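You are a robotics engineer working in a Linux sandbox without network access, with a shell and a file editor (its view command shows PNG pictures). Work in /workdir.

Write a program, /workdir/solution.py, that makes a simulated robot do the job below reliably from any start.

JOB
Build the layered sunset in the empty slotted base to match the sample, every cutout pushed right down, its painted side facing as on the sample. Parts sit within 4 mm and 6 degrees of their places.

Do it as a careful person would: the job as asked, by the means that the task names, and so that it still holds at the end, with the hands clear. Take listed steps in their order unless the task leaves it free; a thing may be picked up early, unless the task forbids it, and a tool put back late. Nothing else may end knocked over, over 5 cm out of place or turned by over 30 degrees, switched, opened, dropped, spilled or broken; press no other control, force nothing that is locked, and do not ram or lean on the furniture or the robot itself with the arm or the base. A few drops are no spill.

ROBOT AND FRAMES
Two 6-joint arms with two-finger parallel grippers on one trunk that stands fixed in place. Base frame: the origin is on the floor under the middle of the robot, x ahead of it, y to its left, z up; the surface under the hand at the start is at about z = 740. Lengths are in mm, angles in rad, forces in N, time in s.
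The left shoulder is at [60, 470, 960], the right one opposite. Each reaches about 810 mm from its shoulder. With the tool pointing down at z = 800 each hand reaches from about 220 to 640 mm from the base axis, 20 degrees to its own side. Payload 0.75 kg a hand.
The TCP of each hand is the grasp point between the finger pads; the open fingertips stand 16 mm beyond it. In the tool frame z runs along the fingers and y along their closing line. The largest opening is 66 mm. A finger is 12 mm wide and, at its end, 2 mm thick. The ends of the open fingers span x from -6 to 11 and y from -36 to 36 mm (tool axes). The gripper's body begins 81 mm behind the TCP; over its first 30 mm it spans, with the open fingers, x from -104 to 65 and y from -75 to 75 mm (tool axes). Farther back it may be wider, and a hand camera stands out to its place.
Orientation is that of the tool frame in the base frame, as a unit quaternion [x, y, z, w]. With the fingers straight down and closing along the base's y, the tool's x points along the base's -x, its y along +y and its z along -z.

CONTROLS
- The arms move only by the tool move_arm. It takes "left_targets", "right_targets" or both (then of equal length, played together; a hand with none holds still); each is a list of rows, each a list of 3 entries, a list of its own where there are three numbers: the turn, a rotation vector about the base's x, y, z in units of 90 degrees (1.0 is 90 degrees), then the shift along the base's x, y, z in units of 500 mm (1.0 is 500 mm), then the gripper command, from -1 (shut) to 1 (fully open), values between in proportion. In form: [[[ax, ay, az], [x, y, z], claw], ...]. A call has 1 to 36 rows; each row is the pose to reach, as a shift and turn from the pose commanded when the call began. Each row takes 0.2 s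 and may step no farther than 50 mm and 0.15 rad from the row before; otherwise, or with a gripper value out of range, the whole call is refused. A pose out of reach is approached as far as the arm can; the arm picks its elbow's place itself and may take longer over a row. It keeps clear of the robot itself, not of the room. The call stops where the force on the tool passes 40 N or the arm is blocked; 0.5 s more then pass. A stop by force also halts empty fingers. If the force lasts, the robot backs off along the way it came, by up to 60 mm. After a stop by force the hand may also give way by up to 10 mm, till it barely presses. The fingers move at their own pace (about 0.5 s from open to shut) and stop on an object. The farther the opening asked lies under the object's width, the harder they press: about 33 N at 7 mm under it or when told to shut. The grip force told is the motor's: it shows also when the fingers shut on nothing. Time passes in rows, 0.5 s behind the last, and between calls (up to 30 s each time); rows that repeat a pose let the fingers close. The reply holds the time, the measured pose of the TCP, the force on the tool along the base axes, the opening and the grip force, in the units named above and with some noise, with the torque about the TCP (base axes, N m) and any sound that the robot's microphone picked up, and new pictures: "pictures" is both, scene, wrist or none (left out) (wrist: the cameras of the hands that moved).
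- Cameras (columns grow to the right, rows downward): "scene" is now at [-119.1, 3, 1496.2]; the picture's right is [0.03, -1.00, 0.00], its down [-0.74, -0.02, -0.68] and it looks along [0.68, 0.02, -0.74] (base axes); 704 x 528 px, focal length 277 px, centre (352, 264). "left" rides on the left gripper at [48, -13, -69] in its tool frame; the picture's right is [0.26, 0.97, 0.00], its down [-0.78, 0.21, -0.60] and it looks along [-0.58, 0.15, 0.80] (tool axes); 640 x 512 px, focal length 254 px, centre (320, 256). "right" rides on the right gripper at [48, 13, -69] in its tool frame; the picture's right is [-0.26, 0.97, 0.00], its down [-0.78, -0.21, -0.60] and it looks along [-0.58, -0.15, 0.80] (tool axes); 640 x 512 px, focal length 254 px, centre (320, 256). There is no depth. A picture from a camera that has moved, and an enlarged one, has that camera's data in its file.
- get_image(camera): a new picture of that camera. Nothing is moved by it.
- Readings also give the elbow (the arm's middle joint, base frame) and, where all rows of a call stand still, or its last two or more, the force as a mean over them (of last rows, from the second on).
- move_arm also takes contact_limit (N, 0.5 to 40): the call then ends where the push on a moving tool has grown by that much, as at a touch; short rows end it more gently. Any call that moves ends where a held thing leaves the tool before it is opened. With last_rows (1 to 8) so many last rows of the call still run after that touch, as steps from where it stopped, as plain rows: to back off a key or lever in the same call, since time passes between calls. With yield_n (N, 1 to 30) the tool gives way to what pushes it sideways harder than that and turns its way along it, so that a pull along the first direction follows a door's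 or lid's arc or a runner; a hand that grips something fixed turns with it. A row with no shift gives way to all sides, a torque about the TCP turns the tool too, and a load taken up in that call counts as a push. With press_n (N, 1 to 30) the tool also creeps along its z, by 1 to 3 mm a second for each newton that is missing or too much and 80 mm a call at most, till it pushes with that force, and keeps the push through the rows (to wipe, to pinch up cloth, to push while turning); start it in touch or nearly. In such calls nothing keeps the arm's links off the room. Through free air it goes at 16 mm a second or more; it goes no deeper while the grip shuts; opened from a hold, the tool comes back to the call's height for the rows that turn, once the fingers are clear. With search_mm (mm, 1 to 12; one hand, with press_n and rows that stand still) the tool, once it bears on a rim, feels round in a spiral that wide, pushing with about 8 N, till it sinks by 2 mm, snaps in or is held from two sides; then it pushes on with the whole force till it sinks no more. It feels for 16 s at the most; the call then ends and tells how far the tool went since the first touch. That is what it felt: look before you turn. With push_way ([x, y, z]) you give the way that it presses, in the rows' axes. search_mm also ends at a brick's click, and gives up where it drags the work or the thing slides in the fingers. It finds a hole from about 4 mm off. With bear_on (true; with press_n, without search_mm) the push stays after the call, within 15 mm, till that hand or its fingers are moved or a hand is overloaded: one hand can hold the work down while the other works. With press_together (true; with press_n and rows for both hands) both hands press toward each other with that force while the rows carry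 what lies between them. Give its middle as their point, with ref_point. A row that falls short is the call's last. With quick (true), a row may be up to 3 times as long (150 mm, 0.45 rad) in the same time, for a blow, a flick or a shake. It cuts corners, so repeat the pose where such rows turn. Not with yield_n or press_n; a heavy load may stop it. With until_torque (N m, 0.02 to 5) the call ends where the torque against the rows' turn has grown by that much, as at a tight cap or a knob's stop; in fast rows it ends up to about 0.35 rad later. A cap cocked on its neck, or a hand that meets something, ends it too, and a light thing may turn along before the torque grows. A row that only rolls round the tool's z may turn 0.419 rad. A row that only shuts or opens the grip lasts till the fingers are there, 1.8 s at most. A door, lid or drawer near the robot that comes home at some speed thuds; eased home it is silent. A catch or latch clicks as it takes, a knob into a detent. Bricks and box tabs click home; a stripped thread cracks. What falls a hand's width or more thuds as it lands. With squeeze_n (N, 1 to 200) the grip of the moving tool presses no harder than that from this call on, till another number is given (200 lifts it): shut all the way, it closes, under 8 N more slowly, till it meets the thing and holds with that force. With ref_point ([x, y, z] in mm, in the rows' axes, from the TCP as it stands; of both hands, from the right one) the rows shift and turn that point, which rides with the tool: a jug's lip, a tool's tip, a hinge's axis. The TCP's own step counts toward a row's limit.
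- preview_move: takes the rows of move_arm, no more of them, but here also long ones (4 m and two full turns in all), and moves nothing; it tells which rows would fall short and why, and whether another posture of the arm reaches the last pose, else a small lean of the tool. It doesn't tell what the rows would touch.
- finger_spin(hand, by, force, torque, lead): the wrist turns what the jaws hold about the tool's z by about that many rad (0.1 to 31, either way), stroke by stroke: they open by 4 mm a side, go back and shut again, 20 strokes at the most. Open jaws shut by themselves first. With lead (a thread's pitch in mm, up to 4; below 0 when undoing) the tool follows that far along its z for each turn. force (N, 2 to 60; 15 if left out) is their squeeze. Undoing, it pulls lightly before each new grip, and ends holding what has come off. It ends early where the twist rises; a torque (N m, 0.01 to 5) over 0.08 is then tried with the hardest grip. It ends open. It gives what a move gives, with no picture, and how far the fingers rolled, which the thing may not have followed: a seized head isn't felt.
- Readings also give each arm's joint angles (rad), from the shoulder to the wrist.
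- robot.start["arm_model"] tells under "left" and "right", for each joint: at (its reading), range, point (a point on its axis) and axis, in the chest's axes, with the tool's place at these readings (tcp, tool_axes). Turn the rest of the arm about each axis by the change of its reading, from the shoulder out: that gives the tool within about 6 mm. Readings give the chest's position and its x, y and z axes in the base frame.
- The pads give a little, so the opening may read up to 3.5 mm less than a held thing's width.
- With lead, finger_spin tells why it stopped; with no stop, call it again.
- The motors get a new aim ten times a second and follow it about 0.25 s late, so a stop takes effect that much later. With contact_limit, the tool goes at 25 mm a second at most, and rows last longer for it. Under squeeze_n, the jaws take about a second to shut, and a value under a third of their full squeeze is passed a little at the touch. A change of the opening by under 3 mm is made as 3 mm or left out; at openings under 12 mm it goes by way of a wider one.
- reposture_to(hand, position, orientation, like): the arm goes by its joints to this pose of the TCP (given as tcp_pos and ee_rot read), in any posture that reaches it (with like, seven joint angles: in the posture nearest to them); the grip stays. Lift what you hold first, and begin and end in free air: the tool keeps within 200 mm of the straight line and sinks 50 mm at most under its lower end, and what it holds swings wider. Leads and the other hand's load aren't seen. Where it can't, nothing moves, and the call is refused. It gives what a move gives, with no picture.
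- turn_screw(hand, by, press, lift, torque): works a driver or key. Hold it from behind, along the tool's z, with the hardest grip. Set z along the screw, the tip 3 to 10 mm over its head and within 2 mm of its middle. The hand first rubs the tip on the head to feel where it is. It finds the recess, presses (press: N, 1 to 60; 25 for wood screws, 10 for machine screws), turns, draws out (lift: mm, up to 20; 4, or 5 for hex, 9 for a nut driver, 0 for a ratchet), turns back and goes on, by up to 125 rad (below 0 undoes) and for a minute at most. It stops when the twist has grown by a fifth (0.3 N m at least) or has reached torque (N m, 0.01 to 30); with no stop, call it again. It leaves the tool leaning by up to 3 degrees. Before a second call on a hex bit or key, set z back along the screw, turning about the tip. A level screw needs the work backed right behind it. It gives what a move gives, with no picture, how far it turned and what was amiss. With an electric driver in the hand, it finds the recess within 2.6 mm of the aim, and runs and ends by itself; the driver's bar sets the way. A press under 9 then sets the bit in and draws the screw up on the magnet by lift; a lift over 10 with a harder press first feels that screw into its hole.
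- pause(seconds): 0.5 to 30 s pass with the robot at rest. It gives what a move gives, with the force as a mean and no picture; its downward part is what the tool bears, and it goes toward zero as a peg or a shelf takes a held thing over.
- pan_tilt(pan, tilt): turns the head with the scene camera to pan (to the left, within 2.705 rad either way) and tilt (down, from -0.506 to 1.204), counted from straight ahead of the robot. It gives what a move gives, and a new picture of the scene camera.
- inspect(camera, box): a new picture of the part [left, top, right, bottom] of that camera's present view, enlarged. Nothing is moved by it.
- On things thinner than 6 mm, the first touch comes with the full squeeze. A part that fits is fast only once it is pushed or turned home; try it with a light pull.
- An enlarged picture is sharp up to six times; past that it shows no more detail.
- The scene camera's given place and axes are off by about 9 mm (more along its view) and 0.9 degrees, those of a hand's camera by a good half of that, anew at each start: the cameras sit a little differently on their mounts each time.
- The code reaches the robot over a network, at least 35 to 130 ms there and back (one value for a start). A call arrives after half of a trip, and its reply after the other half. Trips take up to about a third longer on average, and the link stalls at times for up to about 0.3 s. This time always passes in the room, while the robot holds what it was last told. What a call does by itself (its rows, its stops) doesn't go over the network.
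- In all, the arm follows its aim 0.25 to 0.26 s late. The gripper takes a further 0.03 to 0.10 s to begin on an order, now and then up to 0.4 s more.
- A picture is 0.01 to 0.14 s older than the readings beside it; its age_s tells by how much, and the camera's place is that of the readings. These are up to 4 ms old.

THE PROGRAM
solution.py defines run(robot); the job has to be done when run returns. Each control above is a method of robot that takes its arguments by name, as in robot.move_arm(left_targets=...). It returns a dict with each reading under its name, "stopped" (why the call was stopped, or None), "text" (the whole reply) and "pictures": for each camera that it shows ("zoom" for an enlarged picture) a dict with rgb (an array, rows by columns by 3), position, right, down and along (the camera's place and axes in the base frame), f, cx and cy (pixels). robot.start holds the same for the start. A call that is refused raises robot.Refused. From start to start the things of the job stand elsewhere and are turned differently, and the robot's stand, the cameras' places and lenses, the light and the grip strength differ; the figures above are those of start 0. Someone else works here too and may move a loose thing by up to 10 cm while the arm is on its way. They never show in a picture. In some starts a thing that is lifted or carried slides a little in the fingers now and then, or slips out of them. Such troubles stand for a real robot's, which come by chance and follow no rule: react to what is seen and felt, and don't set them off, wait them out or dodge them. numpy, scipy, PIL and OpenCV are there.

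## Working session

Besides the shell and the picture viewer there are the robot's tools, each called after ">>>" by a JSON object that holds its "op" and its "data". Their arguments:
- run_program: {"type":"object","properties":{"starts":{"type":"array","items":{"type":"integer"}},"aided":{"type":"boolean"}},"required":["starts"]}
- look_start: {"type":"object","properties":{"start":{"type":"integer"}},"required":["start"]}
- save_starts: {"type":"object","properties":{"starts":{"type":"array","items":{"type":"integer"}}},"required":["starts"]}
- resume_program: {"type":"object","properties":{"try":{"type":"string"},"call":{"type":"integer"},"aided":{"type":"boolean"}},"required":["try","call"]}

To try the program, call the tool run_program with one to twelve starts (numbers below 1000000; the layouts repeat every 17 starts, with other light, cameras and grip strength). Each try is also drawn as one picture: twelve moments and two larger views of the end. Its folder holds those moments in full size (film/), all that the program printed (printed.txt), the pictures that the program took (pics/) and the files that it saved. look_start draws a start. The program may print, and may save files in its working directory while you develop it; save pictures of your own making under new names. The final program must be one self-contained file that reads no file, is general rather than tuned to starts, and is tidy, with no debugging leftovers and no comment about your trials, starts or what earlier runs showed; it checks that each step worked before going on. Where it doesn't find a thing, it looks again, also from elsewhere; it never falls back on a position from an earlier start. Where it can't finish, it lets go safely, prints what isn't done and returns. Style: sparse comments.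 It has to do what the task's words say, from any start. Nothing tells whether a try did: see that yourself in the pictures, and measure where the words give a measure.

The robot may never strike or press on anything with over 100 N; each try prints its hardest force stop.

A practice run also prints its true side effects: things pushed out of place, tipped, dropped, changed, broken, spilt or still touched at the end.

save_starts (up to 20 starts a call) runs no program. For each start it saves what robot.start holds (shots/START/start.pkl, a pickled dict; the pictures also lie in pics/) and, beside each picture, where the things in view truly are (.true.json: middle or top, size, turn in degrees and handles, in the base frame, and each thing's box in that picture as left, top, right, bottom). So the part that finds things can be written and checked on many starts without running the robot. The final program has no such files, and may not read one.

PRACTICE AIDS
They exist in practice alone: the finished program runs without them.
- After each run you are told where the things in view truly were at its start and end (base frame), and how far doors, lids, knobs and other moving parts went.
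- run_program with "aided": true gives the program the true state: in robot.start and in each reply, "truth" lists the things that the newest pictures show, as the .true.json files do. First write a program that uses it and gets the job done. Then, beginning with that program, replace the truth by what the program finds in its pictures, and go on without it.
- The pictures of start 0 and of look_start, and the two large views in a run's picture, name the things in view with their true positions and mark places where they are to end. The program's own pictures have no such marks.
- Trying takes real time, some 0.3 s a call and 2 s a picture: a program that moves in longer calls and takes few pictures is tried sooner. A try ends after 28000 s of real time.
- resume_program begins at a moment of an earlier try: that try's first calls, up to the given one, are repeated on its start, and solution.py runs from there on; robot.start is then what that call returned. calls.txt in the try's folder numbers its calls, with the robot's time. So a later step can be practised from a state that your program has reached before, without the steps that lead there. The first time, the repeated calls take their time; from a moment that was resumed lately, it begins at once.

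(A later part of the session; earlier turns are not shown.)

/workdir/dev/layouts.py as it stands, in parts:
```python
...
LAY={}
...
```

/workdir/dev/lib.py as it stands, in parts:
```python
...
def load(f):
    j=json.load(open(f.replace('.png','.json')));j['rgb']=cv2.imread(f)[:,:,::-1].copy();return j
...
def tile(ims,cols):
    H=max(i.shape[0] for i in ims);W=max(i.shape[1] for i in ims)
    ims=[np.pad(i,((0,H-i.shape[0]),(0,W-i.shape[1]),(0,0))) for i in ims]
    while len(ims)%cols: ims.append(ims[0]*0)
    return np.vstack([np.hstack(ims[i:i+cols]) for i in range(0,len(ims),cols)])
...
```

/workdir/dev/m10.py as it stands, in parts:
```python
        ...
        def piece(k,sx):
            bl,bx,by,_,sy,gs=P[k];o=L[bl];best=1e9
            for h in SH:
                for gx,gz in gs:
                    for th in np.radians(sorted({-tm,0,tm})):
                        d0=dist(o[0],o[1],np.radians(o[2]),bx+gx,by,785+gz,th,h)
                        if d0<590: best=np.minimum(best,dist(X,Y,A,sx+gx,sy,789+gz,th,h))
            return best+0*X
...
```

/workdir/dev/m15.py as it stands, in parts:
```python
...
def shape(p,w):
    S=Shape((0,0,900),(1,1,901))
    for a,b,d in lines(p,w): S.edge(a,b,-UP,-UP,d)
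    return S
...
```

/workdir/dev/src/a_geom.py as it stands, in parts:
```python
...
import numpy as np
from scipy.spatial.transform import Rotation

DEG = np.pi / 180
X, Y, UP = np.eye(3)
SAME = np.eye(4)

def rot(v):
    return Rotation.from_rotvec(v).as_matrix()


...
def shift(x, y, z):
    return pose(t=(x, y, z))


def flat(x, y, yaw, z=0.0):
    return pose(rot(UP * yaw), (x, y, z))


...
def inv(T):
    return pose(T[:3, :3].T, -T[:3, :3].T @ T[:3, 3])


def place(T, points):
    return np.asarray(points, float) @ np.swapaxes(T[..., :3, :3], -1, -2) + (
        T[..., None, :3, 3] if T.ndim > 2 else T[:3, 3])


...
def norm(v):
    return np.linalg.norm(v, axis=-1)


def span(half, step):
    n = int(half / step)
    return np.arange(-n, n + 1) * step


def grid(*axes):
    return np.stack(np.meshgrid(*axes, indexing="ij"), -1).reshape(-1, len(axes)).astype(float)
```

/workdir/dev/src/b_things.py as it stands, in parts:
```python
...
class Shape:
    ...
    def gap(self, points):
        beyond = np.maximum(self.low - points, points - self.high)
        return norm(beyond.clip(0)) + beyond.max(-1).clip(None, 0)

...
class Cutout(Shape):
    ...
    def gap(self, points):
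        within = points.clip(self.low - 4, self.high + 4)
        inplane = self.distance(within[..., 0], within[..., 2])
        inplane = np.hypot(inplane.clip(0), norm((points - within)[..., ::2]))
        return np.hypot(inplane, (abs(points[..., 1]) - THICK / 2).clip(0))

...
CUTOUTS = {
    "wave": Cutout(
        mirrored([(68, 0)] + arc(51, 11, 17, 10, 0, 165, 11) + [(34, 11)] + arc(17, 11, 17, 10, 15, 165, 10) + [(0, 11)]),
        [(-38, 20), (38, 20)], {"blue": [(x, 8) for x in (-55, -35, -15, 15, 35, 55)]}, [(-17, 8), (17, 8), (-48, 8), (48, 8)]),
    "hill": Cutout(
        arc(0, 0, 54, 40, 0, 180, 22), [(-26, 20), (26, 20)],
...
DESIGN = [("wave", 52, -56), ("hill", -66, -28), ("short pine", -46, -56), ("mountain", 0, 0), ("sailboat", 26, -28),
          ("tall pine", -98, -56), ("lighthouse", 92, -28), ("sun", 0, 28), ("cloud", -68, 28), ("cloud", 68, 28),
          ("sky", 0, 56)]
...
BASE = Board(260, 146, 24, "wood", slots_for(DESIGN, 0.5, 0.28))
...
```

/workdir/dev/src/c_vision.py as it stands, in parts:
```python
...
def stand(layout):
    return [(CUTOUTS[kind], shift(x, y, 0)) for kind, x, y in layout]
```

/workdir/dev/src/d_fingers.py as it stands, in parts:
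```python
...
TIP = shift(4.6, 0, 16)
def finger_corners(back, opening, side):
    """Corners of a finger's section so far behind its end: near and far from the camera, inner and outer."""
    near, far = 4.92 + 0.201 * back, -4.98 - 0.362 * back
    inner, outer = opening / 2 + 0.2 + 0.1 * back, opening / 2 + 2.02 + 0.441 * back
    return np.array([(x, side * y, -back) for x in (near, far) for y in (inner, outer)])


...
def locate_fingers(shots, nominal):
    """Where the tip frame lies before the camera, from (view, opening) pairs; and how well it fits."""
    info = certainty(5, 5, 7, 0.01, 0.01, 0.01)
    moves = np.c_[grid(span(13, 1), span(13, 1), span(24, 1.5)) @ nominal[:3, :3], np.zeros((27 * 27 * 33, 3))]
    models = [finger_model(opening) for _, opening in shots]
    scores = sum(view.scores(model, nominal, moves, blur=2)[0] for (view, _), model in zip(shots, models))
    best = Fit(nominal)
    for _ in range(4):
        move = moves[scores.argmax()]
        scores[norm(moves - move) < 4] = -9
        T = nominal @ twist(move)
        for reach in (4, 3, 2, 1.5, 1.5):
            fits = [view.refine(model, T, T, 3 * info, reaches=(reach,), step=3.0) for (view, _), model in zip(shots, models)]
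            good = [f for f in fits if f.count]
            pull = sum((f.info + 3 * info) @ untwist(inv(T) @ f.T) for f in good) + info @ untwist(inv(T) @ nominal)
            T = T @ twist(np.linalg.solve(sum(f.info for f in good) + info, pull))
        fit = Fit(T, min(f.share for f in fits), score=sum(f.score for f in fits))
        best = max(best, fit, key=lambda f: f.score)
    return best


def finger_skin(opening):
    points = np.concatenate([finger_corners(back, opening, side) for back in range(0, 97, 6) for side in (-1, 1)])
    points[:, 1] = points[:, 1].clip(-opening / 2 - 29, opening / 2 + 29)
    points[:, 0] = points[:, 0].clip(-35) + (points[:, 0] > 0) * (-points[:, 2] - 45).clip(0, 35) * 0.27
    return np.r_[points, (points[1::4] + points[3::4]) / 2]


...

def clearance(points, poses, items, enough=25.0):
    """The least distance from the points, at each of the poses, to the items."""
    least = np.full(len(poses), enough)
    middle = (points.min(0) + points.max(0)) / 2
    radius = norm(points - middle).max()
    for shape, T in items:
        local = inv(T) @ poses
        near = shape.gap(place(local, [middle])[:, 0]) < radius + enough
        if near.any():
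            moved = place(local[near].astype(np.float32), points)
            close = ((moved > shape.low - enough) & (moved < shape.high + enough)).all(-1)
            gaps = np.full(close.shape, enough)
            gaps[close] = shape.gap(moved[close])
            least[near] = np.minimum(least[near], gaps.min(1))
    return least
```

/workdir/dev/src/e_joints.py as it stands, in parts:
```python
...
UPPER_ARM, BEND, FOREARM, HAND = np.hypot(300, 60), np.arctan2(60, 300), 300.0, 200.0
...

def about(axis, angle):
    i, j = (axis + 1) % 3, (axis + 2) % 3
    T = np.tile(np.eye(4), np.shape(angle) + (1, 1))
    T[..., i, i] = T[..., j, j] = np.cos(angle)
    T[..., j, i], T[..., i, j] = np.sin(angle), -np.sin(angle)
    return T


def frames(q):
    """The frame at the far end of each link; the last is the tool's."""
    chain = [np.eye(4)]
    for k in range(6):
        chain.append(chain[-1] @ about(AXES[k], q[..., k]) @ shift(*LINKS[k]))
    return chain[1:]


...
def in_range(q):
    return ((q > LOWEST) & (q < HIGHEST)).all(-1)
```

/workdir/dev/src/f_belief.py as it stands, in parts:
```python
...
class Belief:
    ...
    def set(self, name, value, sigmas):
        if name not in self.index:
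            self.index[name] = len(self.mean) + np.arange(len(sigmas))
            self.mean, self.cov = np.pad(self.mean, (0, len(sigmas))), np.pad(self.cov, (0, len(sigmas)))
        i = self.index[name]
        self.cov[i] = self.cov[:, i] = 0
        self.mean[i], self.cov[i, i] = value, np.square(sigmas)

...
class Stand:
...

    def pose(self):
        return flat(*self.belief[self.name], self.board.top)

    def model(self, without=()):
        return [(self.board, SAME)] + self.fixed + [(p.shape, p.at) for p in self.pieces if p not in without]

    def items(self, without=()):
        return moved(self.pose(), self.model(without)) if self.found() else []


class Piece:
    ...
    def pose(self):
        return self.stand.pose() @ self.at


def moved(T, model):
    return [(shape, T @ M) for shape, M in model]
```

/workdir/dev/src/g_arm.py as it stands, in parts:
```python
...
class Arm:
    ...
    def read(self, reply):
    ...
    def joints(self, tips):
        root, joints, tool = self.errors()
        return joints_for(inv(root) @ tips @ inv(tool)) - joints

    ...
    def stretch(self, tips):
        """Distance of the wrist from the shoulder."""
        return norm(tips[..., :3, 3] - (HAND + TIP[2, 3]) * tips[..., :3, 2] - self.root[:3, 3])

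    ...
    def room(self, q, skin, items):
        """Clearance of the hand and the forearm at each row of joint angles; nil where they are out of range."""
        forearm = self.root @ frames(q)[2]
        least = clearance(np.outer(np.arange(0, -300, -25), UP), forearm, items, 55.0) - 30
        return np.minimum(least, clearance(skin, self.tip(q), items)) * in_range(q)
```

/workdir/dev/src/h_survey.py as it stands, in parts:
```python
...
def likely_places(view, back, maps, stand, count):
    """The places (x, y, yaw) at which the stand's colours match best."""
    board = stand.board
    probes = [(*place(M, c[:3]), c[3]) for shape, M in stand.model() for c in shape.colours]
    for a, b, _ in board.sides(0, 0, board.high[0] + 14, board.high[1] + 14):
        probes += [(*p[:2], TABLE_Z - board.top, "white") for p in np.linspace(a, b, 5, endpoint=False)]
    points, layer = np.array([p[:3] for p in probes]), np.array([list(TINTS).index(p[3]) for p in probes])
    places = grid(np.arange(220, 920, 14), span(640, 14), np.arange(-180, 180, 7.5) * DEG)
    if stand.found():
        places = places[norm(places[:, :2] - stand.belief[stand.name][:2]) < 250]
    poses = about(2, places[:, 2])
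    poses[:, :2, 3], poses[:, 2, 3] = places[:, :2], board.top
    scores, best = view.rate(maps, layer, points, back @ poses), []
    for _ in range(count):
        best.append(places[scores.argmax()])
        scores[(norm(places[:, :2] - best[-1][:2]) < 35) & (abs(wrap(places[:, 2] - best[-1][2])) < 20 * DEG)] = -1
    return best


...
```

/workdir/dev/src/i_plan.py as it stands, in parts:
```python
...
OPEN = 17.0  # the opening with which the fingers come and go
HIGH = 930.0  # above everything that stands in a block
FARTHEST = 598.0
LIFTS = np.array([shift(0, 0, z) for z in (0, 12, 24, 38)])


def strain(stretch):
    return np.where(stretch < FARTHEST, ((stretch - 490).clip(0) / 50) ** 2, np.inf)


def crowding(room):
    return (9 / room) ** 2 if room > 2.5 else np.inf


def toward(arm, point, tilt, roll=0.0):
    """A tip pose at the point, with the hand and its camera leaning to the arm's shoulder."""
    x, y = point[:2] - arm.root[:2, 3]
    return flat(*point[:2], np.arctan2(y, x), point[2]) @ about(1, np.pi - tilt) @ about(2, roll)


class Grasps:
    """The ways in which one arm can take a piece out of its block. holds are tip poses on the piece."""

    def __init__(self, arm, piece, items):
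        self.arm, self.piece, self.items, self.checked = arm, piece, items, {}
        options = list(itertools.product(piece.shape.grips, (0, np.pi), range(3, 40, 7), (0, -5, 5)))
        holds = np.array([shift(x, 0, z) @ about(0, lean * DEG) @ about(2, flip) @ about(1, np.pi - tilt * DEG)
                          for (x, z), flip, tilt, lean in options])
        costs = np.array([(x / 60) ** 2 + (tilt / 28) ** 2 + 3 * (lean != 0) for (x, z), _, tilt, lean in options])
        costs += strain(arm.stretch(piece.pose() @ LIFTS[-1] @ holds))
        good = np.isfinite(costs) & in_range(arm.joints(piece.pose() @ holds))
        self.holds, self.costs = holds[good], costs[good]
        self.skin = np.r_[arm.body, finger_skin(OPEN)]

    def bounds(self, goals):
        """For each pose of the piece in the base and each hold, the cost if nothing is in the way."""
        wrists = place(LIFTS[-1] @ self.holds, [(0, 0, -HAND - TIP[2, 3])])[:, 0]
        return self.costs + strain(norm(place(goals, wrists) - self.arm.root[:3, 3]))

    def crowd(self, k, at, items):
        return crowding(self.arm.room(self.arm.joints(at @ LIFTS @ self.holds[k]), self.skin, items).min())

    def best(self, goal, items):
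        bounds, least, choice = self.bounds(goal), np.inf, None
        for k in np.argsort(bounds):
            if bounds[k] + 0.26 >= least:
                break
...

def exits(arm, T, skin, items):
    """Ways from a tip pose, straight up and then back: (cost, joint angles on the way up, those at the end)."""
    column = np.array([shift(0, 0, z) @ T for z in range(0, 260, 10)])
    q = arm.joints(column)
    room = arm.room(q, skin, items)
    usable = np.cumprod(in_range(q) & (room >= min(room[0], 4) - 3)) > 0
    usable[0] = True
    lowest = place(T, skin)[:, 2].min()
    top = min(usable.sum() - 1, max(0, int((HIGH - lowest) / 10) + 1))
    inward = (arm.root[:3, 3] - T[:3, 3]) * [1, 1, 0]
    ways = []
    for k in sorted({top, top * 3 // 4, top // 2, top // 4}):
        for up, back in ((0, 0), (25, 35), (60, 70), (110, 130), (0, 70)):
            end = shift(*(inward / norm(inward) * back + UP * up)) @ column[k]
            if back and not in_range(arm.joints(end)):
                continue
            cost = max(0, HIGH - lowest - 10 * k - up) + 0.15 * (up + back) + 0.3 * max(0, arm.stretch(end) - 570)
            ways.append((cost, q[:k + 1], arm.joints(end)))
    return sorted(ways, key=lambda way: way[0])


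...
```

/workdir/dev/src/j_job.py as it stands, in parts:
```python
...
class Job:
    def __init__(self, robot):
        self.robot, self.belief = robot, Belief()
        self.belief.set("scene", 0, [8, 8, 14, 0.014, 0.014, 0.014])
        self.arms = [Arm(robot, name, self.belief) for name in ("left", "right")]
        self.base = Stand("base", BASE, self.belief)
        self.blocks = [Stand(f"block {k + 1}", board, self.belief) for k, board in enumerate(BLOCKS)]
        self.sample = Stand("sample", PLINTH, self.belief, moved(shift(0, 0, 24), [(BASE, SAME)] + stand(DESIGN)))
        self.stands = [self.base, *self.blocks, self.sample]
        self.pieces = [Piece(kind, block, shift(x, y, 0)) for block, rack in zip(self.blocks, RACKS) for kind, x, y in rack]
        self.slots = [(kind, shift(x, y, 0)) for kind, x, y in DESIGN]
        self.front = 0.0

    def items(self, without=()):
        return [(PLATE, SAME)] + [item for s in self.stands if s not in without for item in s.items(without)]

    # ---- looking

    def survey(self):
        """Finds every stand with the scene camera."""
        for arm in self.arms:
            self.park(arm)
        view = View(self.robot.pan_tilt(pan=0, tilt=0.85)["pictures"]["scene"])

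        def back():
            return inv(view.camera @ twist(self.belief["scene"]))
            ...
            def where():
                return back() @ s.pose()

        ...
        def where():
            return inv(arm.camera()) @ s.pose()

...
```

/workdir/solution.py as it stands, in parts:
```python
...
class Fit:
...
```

```bash
cd /workdir/dev; python3 - <<'EOF'
s=open('src/d_fingers.py').read()
s=s.replace("4.92 + 0.201 * back, -4.98 - 0.362 * back","5 + 0.201 * back, -4.97 - 0.36 * back").replace("opening / 2 + 0.2 + 0.1 * back, opening / 2 + 2.02 + 0.441 * back","opening / 2 + 0.12 + 0.1 * back, opening / 2 + 2.02 + 0.438 * back")
s=s.replace("Fit(T, min(f.share for f in fits), score","Fit(T, np.mean([f.share for f in fits]), score").replace("np.eye(4)","SAME")
open('src/d_fingers.py','w').write(s)
s=open('src/a_geom.py').read()
s=s.replace("from scipy.spatial","from scipy.optimize import linear_sum_assignment\nfrom scipy.spatial")
s=s.replace('''def flat(x, y, yaw, z=0.0):
    return pose(rot(UP * yaw), (x, y, z))
''','''def about(axis, angle):
    i, j = (axis + 1) % 3, (axis + 2) % 3
    T = np.tile(SAME, np.shape(angle) + (1, 1))
    T[..., i, i] = T[..., j, j] = np.cos(angle)
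    T[..., j, i], T[..., i, j] = np.sin(angle), -np.sin(angle)
    return T


def flat(spot, z=0.0):
    """Pose(s) on a level, from x, y and yaw."""
    spot = np.asarray(spot, float)
    T = about(2, spot[..., 2])
    T[..., :2, 3], T[..., 2, 3] = spot[..., :2], z
    return T
''')
open('src/a_geom.py','w').write(s)
s=open('src/e_joints.py').read()
s=s[:s.index('def about')]+s[s.index('def frames'):]
open('src/e_joints.py','w').write(s)
s=open('src/f_belief.py').read()
s=s.replace("flat(*self.belief[self.name], self.board.top)","flat(self.spot(), self.board.top)").replace("    def pose(self):\n        return flat","    def spot(self):\n        return self.belief[self.name]\n\n    def pose(self):\n        return flat")
open('src/f_belief.py','w').write(s)
s=open('src/h_survey.py').read()
s=s.replace('''    poses = about(2, places[:, 2])
    poses[:, :2, 3], poses[:, 2, 3] = places[:, :2], board.top
''','').replace("back @ poses)","back @ flat(places, board.top))").replace("stand.belief[stand.name][:2]","stand.spot()[:2]")
open('src/h_survey.py','w').write(s)
s=open('src/i_plan.py').read()
a=s.index("def strain");b=s.index("def exits")
s=s[:a]+'''def strain(stretch):
    return np.where(stretch < FARTHEST, ((stretch - 490).clip(0) / 50) ** 2, HOPELESS)


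def crowding(room):
    return np.where(room > 2.5, (9 / room.clip(1)) ** 2, HOPELESS)


def toward(arm, point, tilt, roll=0.0):
    """A tip pose at the point, with the hand and its camera leaning to the arm's shoulder."""
    x, y = point[:2] - arm.root[:2, 3]
    return flat((*point[:2], np.arctan2(y, x)), point[2]) @ about(1, np.pi - tilt) @ about(2, roll)


class Grasps:
    """The ways in which one arm can take a piece to one slot. holds are tip poses on the piece."""

    def __init__(self, arm, piece, slot, around_piece, in_base, around_base):
        self.arm, self.piece, self.slot, self.around_base = arm, piece, slot, around_base
        self.skin = np.r_[arm.body, finger_skin(OPEN)]
        options = list(itertools.product(piece.shape.grips, (0, np.pi), range(3, 40, 7), (0, -5, 5)))
        self.holds = np.array([shift(x, 0, z) @ about(0, lean * DEG) @ about(2, flip) @ about(1, np.pi - tilt * DEG)
                               for (x, z), flip, tilt, lean in options])
        self.costs = np.array([(x / 60) ** 2 + (tilt / 28) ** 2 + 3 * (lean != 0) for (x, z), _, tilt, lean in options])
        self.charge(lambda holds: strain(arm.stretch(piece.pose() @ LIFTS[-1] @ holds)))
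        self.charge(lambda holds: HOPELESS * (clearance(arm.body, holds, [(piece.shape, SAME)]) < 5))
        self.charge(lambda holds: crowding(self.room(piece.pose(), holds, around_piece)))
        self.charge(lambda holds: crowding(np.min([clearance(self.skin, slot @ T @ holds, in_base) for T in LIFTS], 0)))

    def charge(self, cost):
        if len(self.holds):
            self.costs = self.costs + cost(self.holds)
            self.holds, self.costs = self.holds[self.costs < HOPELESS], self.costs[self.costs < HOPELESS]

    def room(self, at, holds, items):
        q = self.arm.joints((at @ LIFTS[:, None] @ holds).reshape(-1, 4, 4))
        return self.arm.room(q, self.skin, items).reshape(len(LIFTS), -1).min(0)

    def bounds(self, base):
        """For each pose of the base and each hold, the cost if nothing around the base is in the way."""
        wrists = place(self.slot @ LIFTS[-1] @ self.holds, [(0, 0, -HAND - TIP[2, 3])])[:, 0]
        return self.costs + strain(norm(place(base, wrists) - self.arm.root[:3, 3]))

    def best(self, base):
        bounds, least, choice = self.bounds(base), HOPELESS, None
        for k in np.argsort(bounds)[:15]:
            if bounds[k] + 0.15 < least:
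                cost = bounds[k] + crowding(self.room(base @ self.slot, self.holds[k:k + 1], self.around_base))[0]
                if cost < least:
                    least, choice = cost, self.holds[k]
        return least, choice


def share_out(table, base):
    """From each slot's list of Grasps, the one for it: (cost, hold, grasps), with no piece taken twice."""
    pieces = list({id(g.piece): g.piece for row in table for g in row}.values())
    costs, choices = np.full((len(table), len(pieces) + len(table)), HOPELESS), {}
    for i, row in enumerate(table):
        for g in row:
            (cost, hold), k = g.best(base), pieces.index(g.piece)
            if cost < costs[i, k]:
                costs[i, k], choices[i, k] = cost, (cost, hold, g)
    return [choices.get(pair, (HOPELESS, None, None)) for pair in zip(*linear_sum_assignment(costs))]


def apart(board, spots, other):
    """How far the board, at each of the spots, is from another stand's board."""
    gaps = []
    yaws = spots[..., 2], other.spot()[2]
    for angle in (yaws[0], yaws[0] + np.pi / 2, yaws[1], yaws[1] + np.pi / 2):
        dx, dy = np.moveaxis(spots[..., :2] - other.spot()[:2], -1, 0)
        gaps.append(abs(dx * np.cos(angle) + dy * np.sin(angle)) - sum(
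            b.high[0] * abs(np.cos(angle - yaw)) + b.high[1] * abs(np.sin(angle - yaw))
            for b, yaw in zip((board, other.board), yaws)))
    return np.max(gaps, 0)


def slide_ways(stand, others, front):
    """Spots to which a stand can be slid, each with the corner on the way there."""
    here, board = stand.spot(), stand.board
    steps = grid(span(300, 15), span(240, 15), [0])
    reach = board.high[0] * abs(np.cos(here[2])) + board.high[1] * abs(np.sin(here[2]))
    steps = steps[(here[0] + steps[:, 0] - reach > front) | (steps[:, 0] >= 0)]
    corners, done = np.zeros_like(steps), np.zeros(len(steps), bool)
    t = np.linspace(0, 1, 12)[:, None, None]
    for corner in (steps / 2, steps * Y, steps * X, *(steps * X / 4 + 25 * k * Y for k in (-1, 1, -2, 2))):
        way = here + np.r_[corner * t, corner + (steps - corner) * t]
        free = np.all([apart(board, way, o).min(0) > min(15, apart(board, here, o)) - 2 for o in others], 0)
        corners[free & ~done] = corner[free & ~done]
        done |= free
    return here + steps[done], here + corners[done]


def best_spot(table, spots):
    """Which of the spots is best for the base, and its cost."""
    poses = flat(spots, BASE.top)
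    bounds = sum(np.min([np.full(len(spots), HOPELESS)] + [g.bounds(poses).min(1, initial=HOPELESS) for g in row], 0)
                 for row in table)
    least, choice = np.inf, 0
    for _ in range(10):
        k = bounds.argmin()
        if bounds[k] + 0.15 * len(table) > least:
            break
        cost = sum(cost for cost, _, _ in share_out(table, poses[k]))
        if cost < least:
            least, choice = cost, k
        bounds[norm(spots - spots[k]) < 20] = np.inf
    return choice, least


'''+s[b:]
s=s.replace("FARTHEST = 598.0\n","FARTHEST = 598.0\nHOPELESS = 50.0\n")
open('src/i_plan.py','w').write(s)
s=open('src/j_job.py').read()
s=s.replace('''    # ---- looking
''','''    def empty_slots(self):
        return [(kind, slot) for kind, slot in self.slots if not any(p.at is slot for p in self.base.pieces)]

    def options(self, slots):
        """For each of the slots in turn, the Grasps that could fill it."""
        table, gone, in_base = [], [], self.base.model()[1:]
        for kind, slot in slots:
            pieces = [p for p in self.pieces if p.kind == kind and p.stand in self.blocks]
            table.append([Grasps(arm, p, slot, self.items([*gone, p, self.base]), in_base, self.items([*gone, p, self.base]))
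                          for p in pieces for arm in self.arms])
            in_base = in_base + [(CUTOUTS[kind], slot)]
            gone += pieces * (len(pieces) == 1)
        return table

    # ---- looking
''')
open('src/j_job.py','w').write(s)
EOF
cat >> lib.py <<'EOF'
LAY[10]['S']=(740,36,-77);LAY[2]['S']=(740,110,-85);LAY[5]['S']=(792,68,-99);LAY[6]['S']=(852,206,-92);LAY[9]['S']=(713,-26,-95);LAY[14]['S']=(814,20,-75);LAY[16]['S']=(700,-44,-73)
class FakeRobot:
    def __init__(s,k): s.start=pickle.load(open(f'/workdir/shots/{k}/start.pkl','rb'))
def fake(k):
    j=Job(FakeRobot(k))
    for st,n in zip(j.stands,('base','A','B','S')): j.belief.set(st.name,np.array(LAY[k][n])*[1,1,DEG],[1,1,.01])
    j.front=280 if k==6 else 260 if k==14 else 216
    return j
EOF
cat > m25.py <<'EOF'
from lib import *
for k in map(int,sys.argv[1:]):
    j=fake(k);t=time.time();T=j.options(j.empty_slots());t1=time.time()-t;here=j.base.spot();out=''
    c0=sum(c for c,_,_ in share_out(T,j.base.pose()))
    for dy in(0,-15,15):
        j.belief.set('base',here+[0,0,dy*DEG],[1,1,.01])
        spots,corners=slide_ways(j.base,j.stands[1:],max(190,j.front-25));i,c=best_spot(T,spots)
        R=share_out(T,flat(spots[i],BASE.top));w=int(np.argmax([r[0] for r in R]))
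        out+=' | %s %s %.0f %s %.1f'%(spots[i][:2].astype(int).tolist(),'' if norm(corners[i]*2-spots[i]-j.base.spot())<1 else 'C',c,DESIGN[w][0][:6],R[w][0])
    print(k,LAY[k]['base'],'%.0f'%c0,out,'%.1f %.1f'%(t1,(time.time()-t-t1)/3),flush=True)
EOF
python3 m25.py 0 1 2 3 4 5 6 7 8 > /tmp/a.txt & python3 m25.py 9 10 11 12 13 14 15 16 > /tmp/b.txt; wait; cat /tmp/a.txt /tmp/b.txt
```

```text
0 (442.0, -63.0, -15.0) 135  | [337, -18]  27 lighth 6.6 | [352, -33]  27 lighth 7.8 | [322, 27]  25 sun 4.1 0.8 0.2
1 (420.0, 88.0, -95.0) 32  | [285, 28] C 12 lighth 2.0 | [315, 43]  13 lighth 1.7 | [300, 43]  14 lighth 2.1 0.8 0.2
2 (476.0, 75.0, -32.0) 263  | [341, -30]  29 lighth 7.2 | [341, -30]  25 lighth 6.7 | [341, 0]  32 lighth 5.6 0.8 0.2
3 (376.0, -63.0, -167.0) 123  | [346, -33]  72 sky 50.0 | [331, -18]  23 sky 5.4 | [346, -63]  120 cloud 50.0 0.8 0.3
4 (336.0, 46.0, -179.0) 28  | [336, 16]  24 wave 4.8 | [336, 31]  32 wave 9.7 | [336, 16]  23 sky 5.6 0.8 0.1
5 (516.0, 55.0, -174.0) 146  | [336, -5]  23 sky 5.4 | [336, -35]  23 sky 4.6 | [351, 25]  25 sky 6.1 1.1 0.3
6 (455.0, 82.0, -5.0) 221  | [395, 37]  46 wave 7.9 | [410, 67]  136 mounta 50.0 | [410, 52]  50 sailbo 8.5 1.1 0.4
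7 (398.0, 38.0, -126.0) 27  | [338, 38]  17 sky 3.5 | [338, 38]  20 sky 4.9 | [308, 23]  13 lighth 2.1 1.2 0.2
8 (529.0, -12.0, 92.0) 325  | [274, 18]  23 tall p 5.4 | [304, 33]  26 tall p 6.0 | [304, 3]  27 tall p 6.2 1.1 0.3
9 (448.0, -5.0, 36.0) 229  | [343, 40]  28 wave 4.6 | [343, 55]  28 wave 4.7 | [343, 10]  30 tall p 6.2 0.9 0.1
10 (427.0, -1.0, -37.0) 131  | [352, -31]  25 lighth 7.4 | [337, -1]  20 lighth 4.6 | [352, -31]  28 lighth 8.1 0.8 0.2
11 (369.0, 66.0, 90.0) 130  | [279, -39]  20 tall p 4.0 | [309, -9]  27 sun 4.4 | [309, -54] C 22 tall p 4.6 0.8 0.1
12 (345.0, 44.0, -170.0) 26  | [345, 29]  25 wave 4.8 | [330, -16]  22 sky 4.1 | [345, 29]  24 sky 6.2 1.0 0.2
13 (430.0, 125.0, 176.0) 136  | [340, 125]  121 wave 50.0 | [340, 185]  162 wave 50.0 | [340, 140]  116 wave 50.0 1.1 0.4
14 (497.0, 16.0, 175.0) 159  | [377, -14]  47 mounta 10.4 | [392, -44]  50 mounta 10.6 | [377, 31]  46 mounta 10.4 0.7 0.2
15 (442.0, 127.0, -57.0) 133  | [382, 22]  27 cloud 4.8 | [307, 82]  20 tall p 2.9 | [352, 37]  28 cloud 8.2 0.9 0.5
16 (352.0, -26.0, -154.0) 73  | [352, 19]  26 sky 8.4 | [337, 34]  24 wave 4.9 | [352, 4]  27 sky 10.4 0.8 0.1
```

```bash
cd /workdir/dev; python3 - <<'EOF'
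s=open('src/d_fingers.py').read()
a=s.index("def clearance")
s=s[:a]+'''def clearance(points, poses, items, enough=25.0):
    """For each item and each of the poses, the least distance from the points to it."""
    least = np.full((len(items), len(poses)), enough)
    middle = (points.min(0) + points.max(0)) / 2
    radius, points = norm(points - middle).max(), points.astype(np.float32)
    for k, (shape, T) in enumerate(items):
        local = (inv(T) @ poses).astype(np.float32)
        near = shape.gap(place(local, [middle])[:, 0]) < radius + enough
        x, y, z = np.moveaxis(local[near, :3, :3] @ points.T + local[near, :3, 3:], 1, 0)
        low, high = shape.low - enough, shape.high + enough
        close = (z < high[2]) & (y > low[1]) & (y < high[1]) & (x > low[0]) & (x < high[0])
        if close.any():
            gaps = np.full(close.shape, enough)
            gaps[close] = shape.gap(np.c_[x[close], y[close], z[close]])
            least[k, near] = gaps.min(1).clip(None, enough)
    return least
'''
open('src/d_fingers.py','w').write(s)
s=open('src/g_arm.py').read()
s=s.replace('''"""Clearance of the hand and the forearm at each row of joint angles; nil where they are out of range."""''','''"""Clearance of hand and forearm from each item at each row of joint angles; nil if those are out of range."""''')
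open('src/g_arm.py','w').write(s)
s=open('src/i_plan.py').read()
s=s.replace("room = arm.room(q, skin, items)\n","room = arm.room(q, skin, items).min(0)\n")
a=s.index("class Grasps");b=s.index("def exits")
s=s[:a]+'''class Grasps:
    """The ways in which one arm can take a piece to a slot. holds are tip poses on the piece."""

    def __init__(self, arm, piece, slot, plan):
        self.arm, self.piece, self.slot, self.plan = arm, piece, slot, plan
        self.skin = np.r_[arm.body, finger_skin(OPEN)]
        options = list(itertools.product(piece.shape.grips, (0, np.pi), range(3, 40, 7), (0, -5, 5)))
        holds = np.array([shift(x, 0, z) @ about(0, lean * DEG) @ about(2, flip) @ about(1, np.pi - tilt * DEG)
                          for (x, z), flip, tilt, lean in options])
        costs = np.array([(x / 60) ** 2 + (tilt / 28) ** 2 + 3 * (lean != 0) for (x, z), _, tilt, lean in options])
        costs += strain(arm.stretch(piece.pose() @ LIFTS[-1] @ holds))
        costs += HOPELESS * (clearance(arm.body, holds, [(piece.shape, SAME)])[0] < 5)
        good = (costs < HOPELESS) & in_range(arm.joints(piece.pose() @ holds))
        self.holds, self.costs = holds[good], costs[good]
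        self.at_block = self.crowd(piece.pose(), self.holds, plan.fixed + moved(plan.base.pose(), plan.base.model()))
        in_base = [(s.shape, s.at) for s in plan.slots] + plan.base.model()[1:]
        rooms = np.min([clearance(self.skin, slot.at @ T @ self.holds, in_base) for T in LIFTS], 0)
        rooms[plan.slots.index(slot)] = np.inf
        self.at_base = np.r_[crowding(rooms[:len(plan.slots)]), [crowding(rooms[len(plan.slots):].min(0, initial=25))]]

    def crowd(self, at, holds, fixed):
        """What each waiting piece costs each hold by being near, and in a last row what the fixed items cost."""
        waiting = self.plan.waiting
        q = self.arm.joints((at @ LIFTS[:, None] @ holds).reshape(-1, 4, 4))
        rooms = self.arm.room(q, self.skin, [(p.shape, p.pose()) for p in waiting] + fixed)
        rooms = rooms.reshape(len(rooms), len(LIFTS), len(holds)).min(1)
        rooms[waiting.index(self.piece)] = np.inf
        return crowding(np.r_[rooms[:len(waiting)], [rooms[len(waiting):].min(0)]])

    def reach(self, base):
        wrists = place(self.slot.at @ LIFTS[-1] @ self.holds, [(0, 0, -HAND - TIP[2, 3])])[:, 0]
        return self.costs + strain(norm(place(base, wrists) - self.arm.root[:3, 3]))

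    def least_crowding(self):
        """The crowding that no order of the work avoids."""
        pairs = [np.minimum(self.at_block[k], self.at_base[j]) for k, p in enumerate(self.plan.waiting)
                 for j, s in enumerate(self.plan.slots) if p.kind == s.kind]
        return np.max(pairs + [self.at_block[-1], self.at_base[-1]], 0)

    def weigh(self, base):
        """The likeliest holds, their costs, and the crowding by each waiting piece and each filled slot."""
        costs = self.reach(base)
        order = np.argsort(costs + self.least_crowding())[:14]
        order = order[costs[order] < HOPELESS]
        by_piece = np.maximum(self.at_block[:, order], self.crowd(base @ self.slot.at, self.holds[order], self.plan.fixed))
        return self.holds[order], costs[order], by_piece, self.at_base[:, order]


class Plan:
    """Which arm takes which of the waiting pieces to which of the empty slots, how, and in what order."""

    def __init__(self, arms, base, slots, waiting, fixed):
        self.base, self.slots, self.waiting, self.fixed = base, slots, waiting, fixed
        self.grasps = [Grasps(arm, p, s, self) for s in slots for p in waiting if p.kind == s.kind for arm in arms]

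    def bounds(self, poses):
        """For each pose of the base, about the least that the work can cost."""
        least = np.full((len(self.slots), len(poses)), HOPELESS)
        for g in self.grasps:
            k = self.slots.index(g.slot)
            least[k] = np.minimum(least[k], (g.reach(poses) + g.least_crowding()).min(1, initial=HOPELESS))
        return least.sum(0)

    def steps(self, base):
        """The cheapest order of the work with the base at that pose, as (cost, grasps, hold) for each slot."""
        weighed = [(g, *g.weigh(base)) for g in self.grasps]
        choices = [[k for k, p in enumerate(self.waiting) if p.kind == s.kind] for s in self.slots]
        return min((self.order(weighed, list(pairing)) for pairing in itertools.product(*choices)
                    if len(set(pairing)) == len(pairing)), key=total)

    def order(self, weighed, pairing):
        n = len(pairing)
        states = np.arange(2 ** n)
        done = states[:, None] >> np.arange(n) & 1
        tables, ways = [[np.full((2 ** n, 1), HOPELESS)] for _ in pairing], [[(None, None)] for _ in pairing]
        for g, holds, costs, by_piece, by_slot in weighed:
            k = self.slots.index(g.slot)
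            if g.piece is self.waiting[pairing[k]]:
                crowd = np.where(done[..., None], by_slot[:-1], by_piece[pairing]).max(1)
                tables[k].append(costs + np.maximum(crowd, np.maximum(by_piece[-1], by_slot[-1])))
                ways[k] += [(g, hold) for hold in holds]
        tables = [np.hstack(table) for table in tables]
        early = 0.02 * np.arange(n) * (n - done.sum(1))[:, None] / n
        cost = np.where(done, np.inf, np.array([table.min(1) for table in tables]).T + early)
        after, rest = states[:, None] | 1 << np.arange(n), np.zeros(2 ** n)
        for _ in range(n):
            rest[:-1] = (cost + rest[after]).min(1)[:-1]
        state, steps = 0, []
        for _ in range(n):
            k = (cost[state] + rest[after[state]]).argmin()
            steps.append((tables[k][state].min(), *ways[k][tables[k][state].argmin()]))
            state = after[state, k]
        return steps


def total(steps):
    return sum(cost for cost, _, _ in steps)


def apart(board, spots, other):
    """How far the board, at each of the spots, is from another stand's board."""
    gaps = []
    yaws = spots[..., 2], other.spot()[2]
    dx, dy = np.moveaxis(spots[..., :2] - other.spot()[:2], -1, 0)
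    for angle in (yaws[0], yaws[0] + np.pi / 2, yaws[1], yaws[1] + np.pi / 2):
        gaps.append(abs(dx * np.cos(angle) + dy * np.sin(angle)) - sum(
            b.high[0] * abs(np.cos(angle - yaw)) + b.high[1] * abs(np.sin(angle - yaw))
            for b, yaw in zip((board, other.board), yaws)))
    return np.max(gaps, 0)


def free_spots(stand, spots, others, front):
    """Where the stand is on the table and off the others, or at least no worse off than it is now."""
    def gaps(at):
        near = at[..., 0] - stand.board.high[0] * abs(np.cos(at[..., 2])) - stand.board.high[1] * abs(np.sin(at[..., 2]))
        return np.stack([near - front] + [apart(stand.board, at, other) - 10 for other in others], -1)

    return (gaps(spots) > gaps(stand.spot()).clip(None, 0) - 2).all(-1)


def slide_way(stand, spot, others, front):
    """The corners of a free way from where the stand is to the spot, or None."""
    here, t = stand.spot(), np.linspace(0, 1, 10)[:, None, None]
    corners = (here + spot) / 2 + grid(span(90, 15), span(90, 15), span(20, 10) * DEG)
    free = free_spots(stand, np.r_[here + (corners - here) * t, corners + (spot - corners) * t], others, front).all(0)
    if free.any():
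        return [corners[free][norm((corners[free] - (here + spot) / 2) * [1, 1, 150]).argmin()], spot]


def best_way(plan, others, front):
    """The way to the best spot for the base, and what the work will cost there."""
    base = plan.base
    spots = base.spot() + grid(span(300, 14), span(210, 14), span(30, 10) * DEG)
    spots = spots[free_spots(base, spots, others, front) & (spots[:, 0] < 500)]
    effort = norm((spots - base.spot()) * [0.01, 0.01, 8])
    bounds = plan.bounds(flat(spots, BASE.top)) + effort
    best, least, tried = None, np.inf, 0
    while tried < 5 and bounds.min(initial=np.inf) < least:
        k = bounds.argmin()
        way = slide_way(base, spots[k], others, front)
        bounds[norm((spots - spots[k]) * [1, 1, 150]) < (30 if way else 15)] = np.inf
        if way:
            cost, tried = total(plan.steps(flat(spots[k], BASE.top))) + effort[k], tried + 1
            if cost < least:
                best, least = way, cost
    return best, least


'''+s[b:]
open('src/i_plan.py','w').write(s)
s=open('src/a_geom.py').read()
s=s.replace("from scipy.optimize import linear_sum_assignment\n","")
open('src/a_geom.py','w').write(s)
s=open('src/f_belief.py').read()
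s=s.replace('''def moved(''','''class Slot:
    def __init__(self, kind, at):
        self.kind, self.shape, self.at, self.piece = kind, CUTOUTS[kind], at, None


def moved(''')
open('src/f_belief.py','w').write(s)
s=open('src/j_job.py').read()
a=s.index("    def empty_slots");b=s.index("    # ---- looking")
s=s[:a]+'''    def plan(self):
        waiting = [p for p in self.pieces if p.stand in self.blocks]
        slots = [s for s in self.slots if not s.piece]
        return Plan(self.arms, self.base, slots, waiting, self.items([self.base, *waiting]))

'''+s[b:]
s=s.replace("self.slots = [(kind, shift(x, y, 0))","self.slots = [Slot(kind, shift(x, y, 0))")
open('src/j_job.py','w').write(s)
EOF
cat > m25.py <<'EOF'
from lib import *
for k in map(int,sys.argv[1:]):
    j=fake(k);t=time.time();P=j.plan();t1=time.time()-t
    c0=total(P.steps(j.base.pose()));t2=time.time()-t
    way,c=best_way(P,j.stands[1:],max(190,j.front-25));t3=time.time()-t
    R=P.steps(flat(way[-1],BASE.top));f=lambda s:(s/[1,1,DEG]).round().astype(int).tolist()
    print(k,f(j.base.spot()),'%.0f'%c0,'->',f(way[1]),f(way[0]-(way[1]+j.base.spot())/2),'%.0f'%c,' '.join('%s%s%.0f'%(g.piece.kind[:3],g.arm.name[0].upper(),c) if g else '??' for c,g,h in R),'| %.1f %.1f %.1f'%(t1,t2,t3),flush=True)
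EOF
export OMP_NUM_THREADS=1 OPENBLAS_NUM_THREADS=1; python3 m25.py 0 1 2 3 4 5 6 7 8 > /tmp/a.txt & python3 m25.py 9 10 11 12 13 14 15 16 > /tmp/b.txt; wait; cat /tmp/a.txt /tmp/b.txt
```

```text
0 [442, -63, -15] 80 -> [344, -49, -45] [0, 0, 0] 17 wavR1 shoL1 ligL4 hilL0 saiR0 cloR1 mouR1 sunR2 cloL1 skyL1 talL0 | 0.9 1.0 1.3
1 [420, 88, -95] 21 -> [280, 18, -95] [0, 0, 0] 8 wavR1 shoL0 ligL1 hilL0 saiR0 cloR0 mouR1 sunR1 cloL0 skyL1 talL0 | 0.8 1.0 1.4
2 [476, 75, -32] 256 -> [322, -23, -62] [0, 0, 0] 17 wavR1 shoL0 ligL3 hilL0 saiR0 cloR1 mouR3 sunR2 cloL0 skyL1 talL0 | 0.8 0.9 1.1
3 [376, -63, -167] 118 -> [334, -21, -177] [0, 0, 0] 21 wavR2 cloL3 hilL1 shoL1 mouR1 talL2 cloR1 saiR1 sunR0 skyL6 ligL1 | 0.8 1.0 1.5
4 [336, 46, -179] 22 -> [322, 4, -179] [0, 0, 0] 17 cloR1 saiR1 wavR3 cloL1 hilL1 shoL1 ligL0 mouR2 sunR1 skyL4 talL1 | 0.9 1.1 1.4
5 [516, 55, -174] 106 -> [348, 69, -144] [0, 0, 0] 20 shoL0 hilL0 mouR2 sunR2 cloR1 wavR3 saiR2 ligL1 cloL1 skyL3 talL0 | 0.9 1.0 1.7
6 [455, 82, -5] 132 -> [399, 26, -5] [0, 0, 0] 34 cloL2 shoL2 ligL4 hilL1 mouR5 sunL5 wavR4 saiR3 cloR4 skyL3 talL1 | 0.8 0.9 1.4
7 [398, 38, -126] 21 -> [314, 38, -116] [0, 0, 0] 10 wavR1 shoL0 ligL1 hilL0 mouR1 saiR1 sunR1 cloL1 cloR0 skyL2 talL0 | 0.8 0.9 1.3
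8 [529, -12, 92] 277 -> [277, 44, 92] [0, 0, 0] 18 cloL0 hilL1 shoL1 ligL0 mouR1 sunR1 wavR4 saiR2 cloR0 skyL2 talL4 | 0.8 0.9 1.2
9 [448, -5, 36] 220 -> [322, 23, 66] [0, 0, 0] 20 talL3 cloL0 hilL2 shoL3 mouR1 sunR1 wavR4 saiR1 cloR0 skyL0 ligL1 | 0.9 1.1 1.4
10 [427, -1, -37] 121 -> [315, -15, -67] [0, 0, 0] 13 wavR1 shoL0 ligL2 hilL0 saiR0 cloR0 mouR1 sunR1 cloL0 skyL1 talL0 | 0.8 1.0 1.3
11 [369, 66, 90] 43 -> [271, -32, 90] [0, 0, 0] 16 wavR2 talL3 cloL0 hilL2 shoL2 saiR1 ligL0 mouR1 sunR2 cloR0 skyL1 | 0.8 0.9 1.1
12 [345, 44, -170] 20 -> [331, 44, -170] [0, 0, 0] 18 shoL0 hilL1 mouR2 sunR1 cloR1 wavR4 saiR3 ligL1 cloL2 skyL3 talL0 | 0.8 0.9 1.7
13 [430, 125, 176] 45 -> [360, 181, 196] [0, 0, 0] 25 shoL0 ligL0 hilL0 sunL1 wavL5 saiL4 cloR6 mouL4 cloL0 skyL0 talL0 | 0.9 1.0 1.7
14 [497, 16, 175] 79 -> [371, 30, 185] [0, 0, 0] 39 hilL2 shoL1 cloR4 saiR4 wavR5 mouR10 ligL1 sunR5 cloL1 skyL4 talL1 | 0.7 0.8 1.3
15 [442, 127, -57] 117 -> [274, 57, -87] [0, 0, 0] 12 wavR1 shoL0 ligL1 hilL0 mouR1 saiR1 sunR1 cloL0 cloR1 skyL0 talL0 | 0.9 1.0 1.2
16 [352, -26, -154] 69 -> [324, 2, -124] [0, 0, 0] 15 wavR1 shoL0 ligL1 hilL0 cloR0 saiR0 mouR1 sunR1 cloL2 skyL4 talL0 | 0.8 0.9 1.1
```

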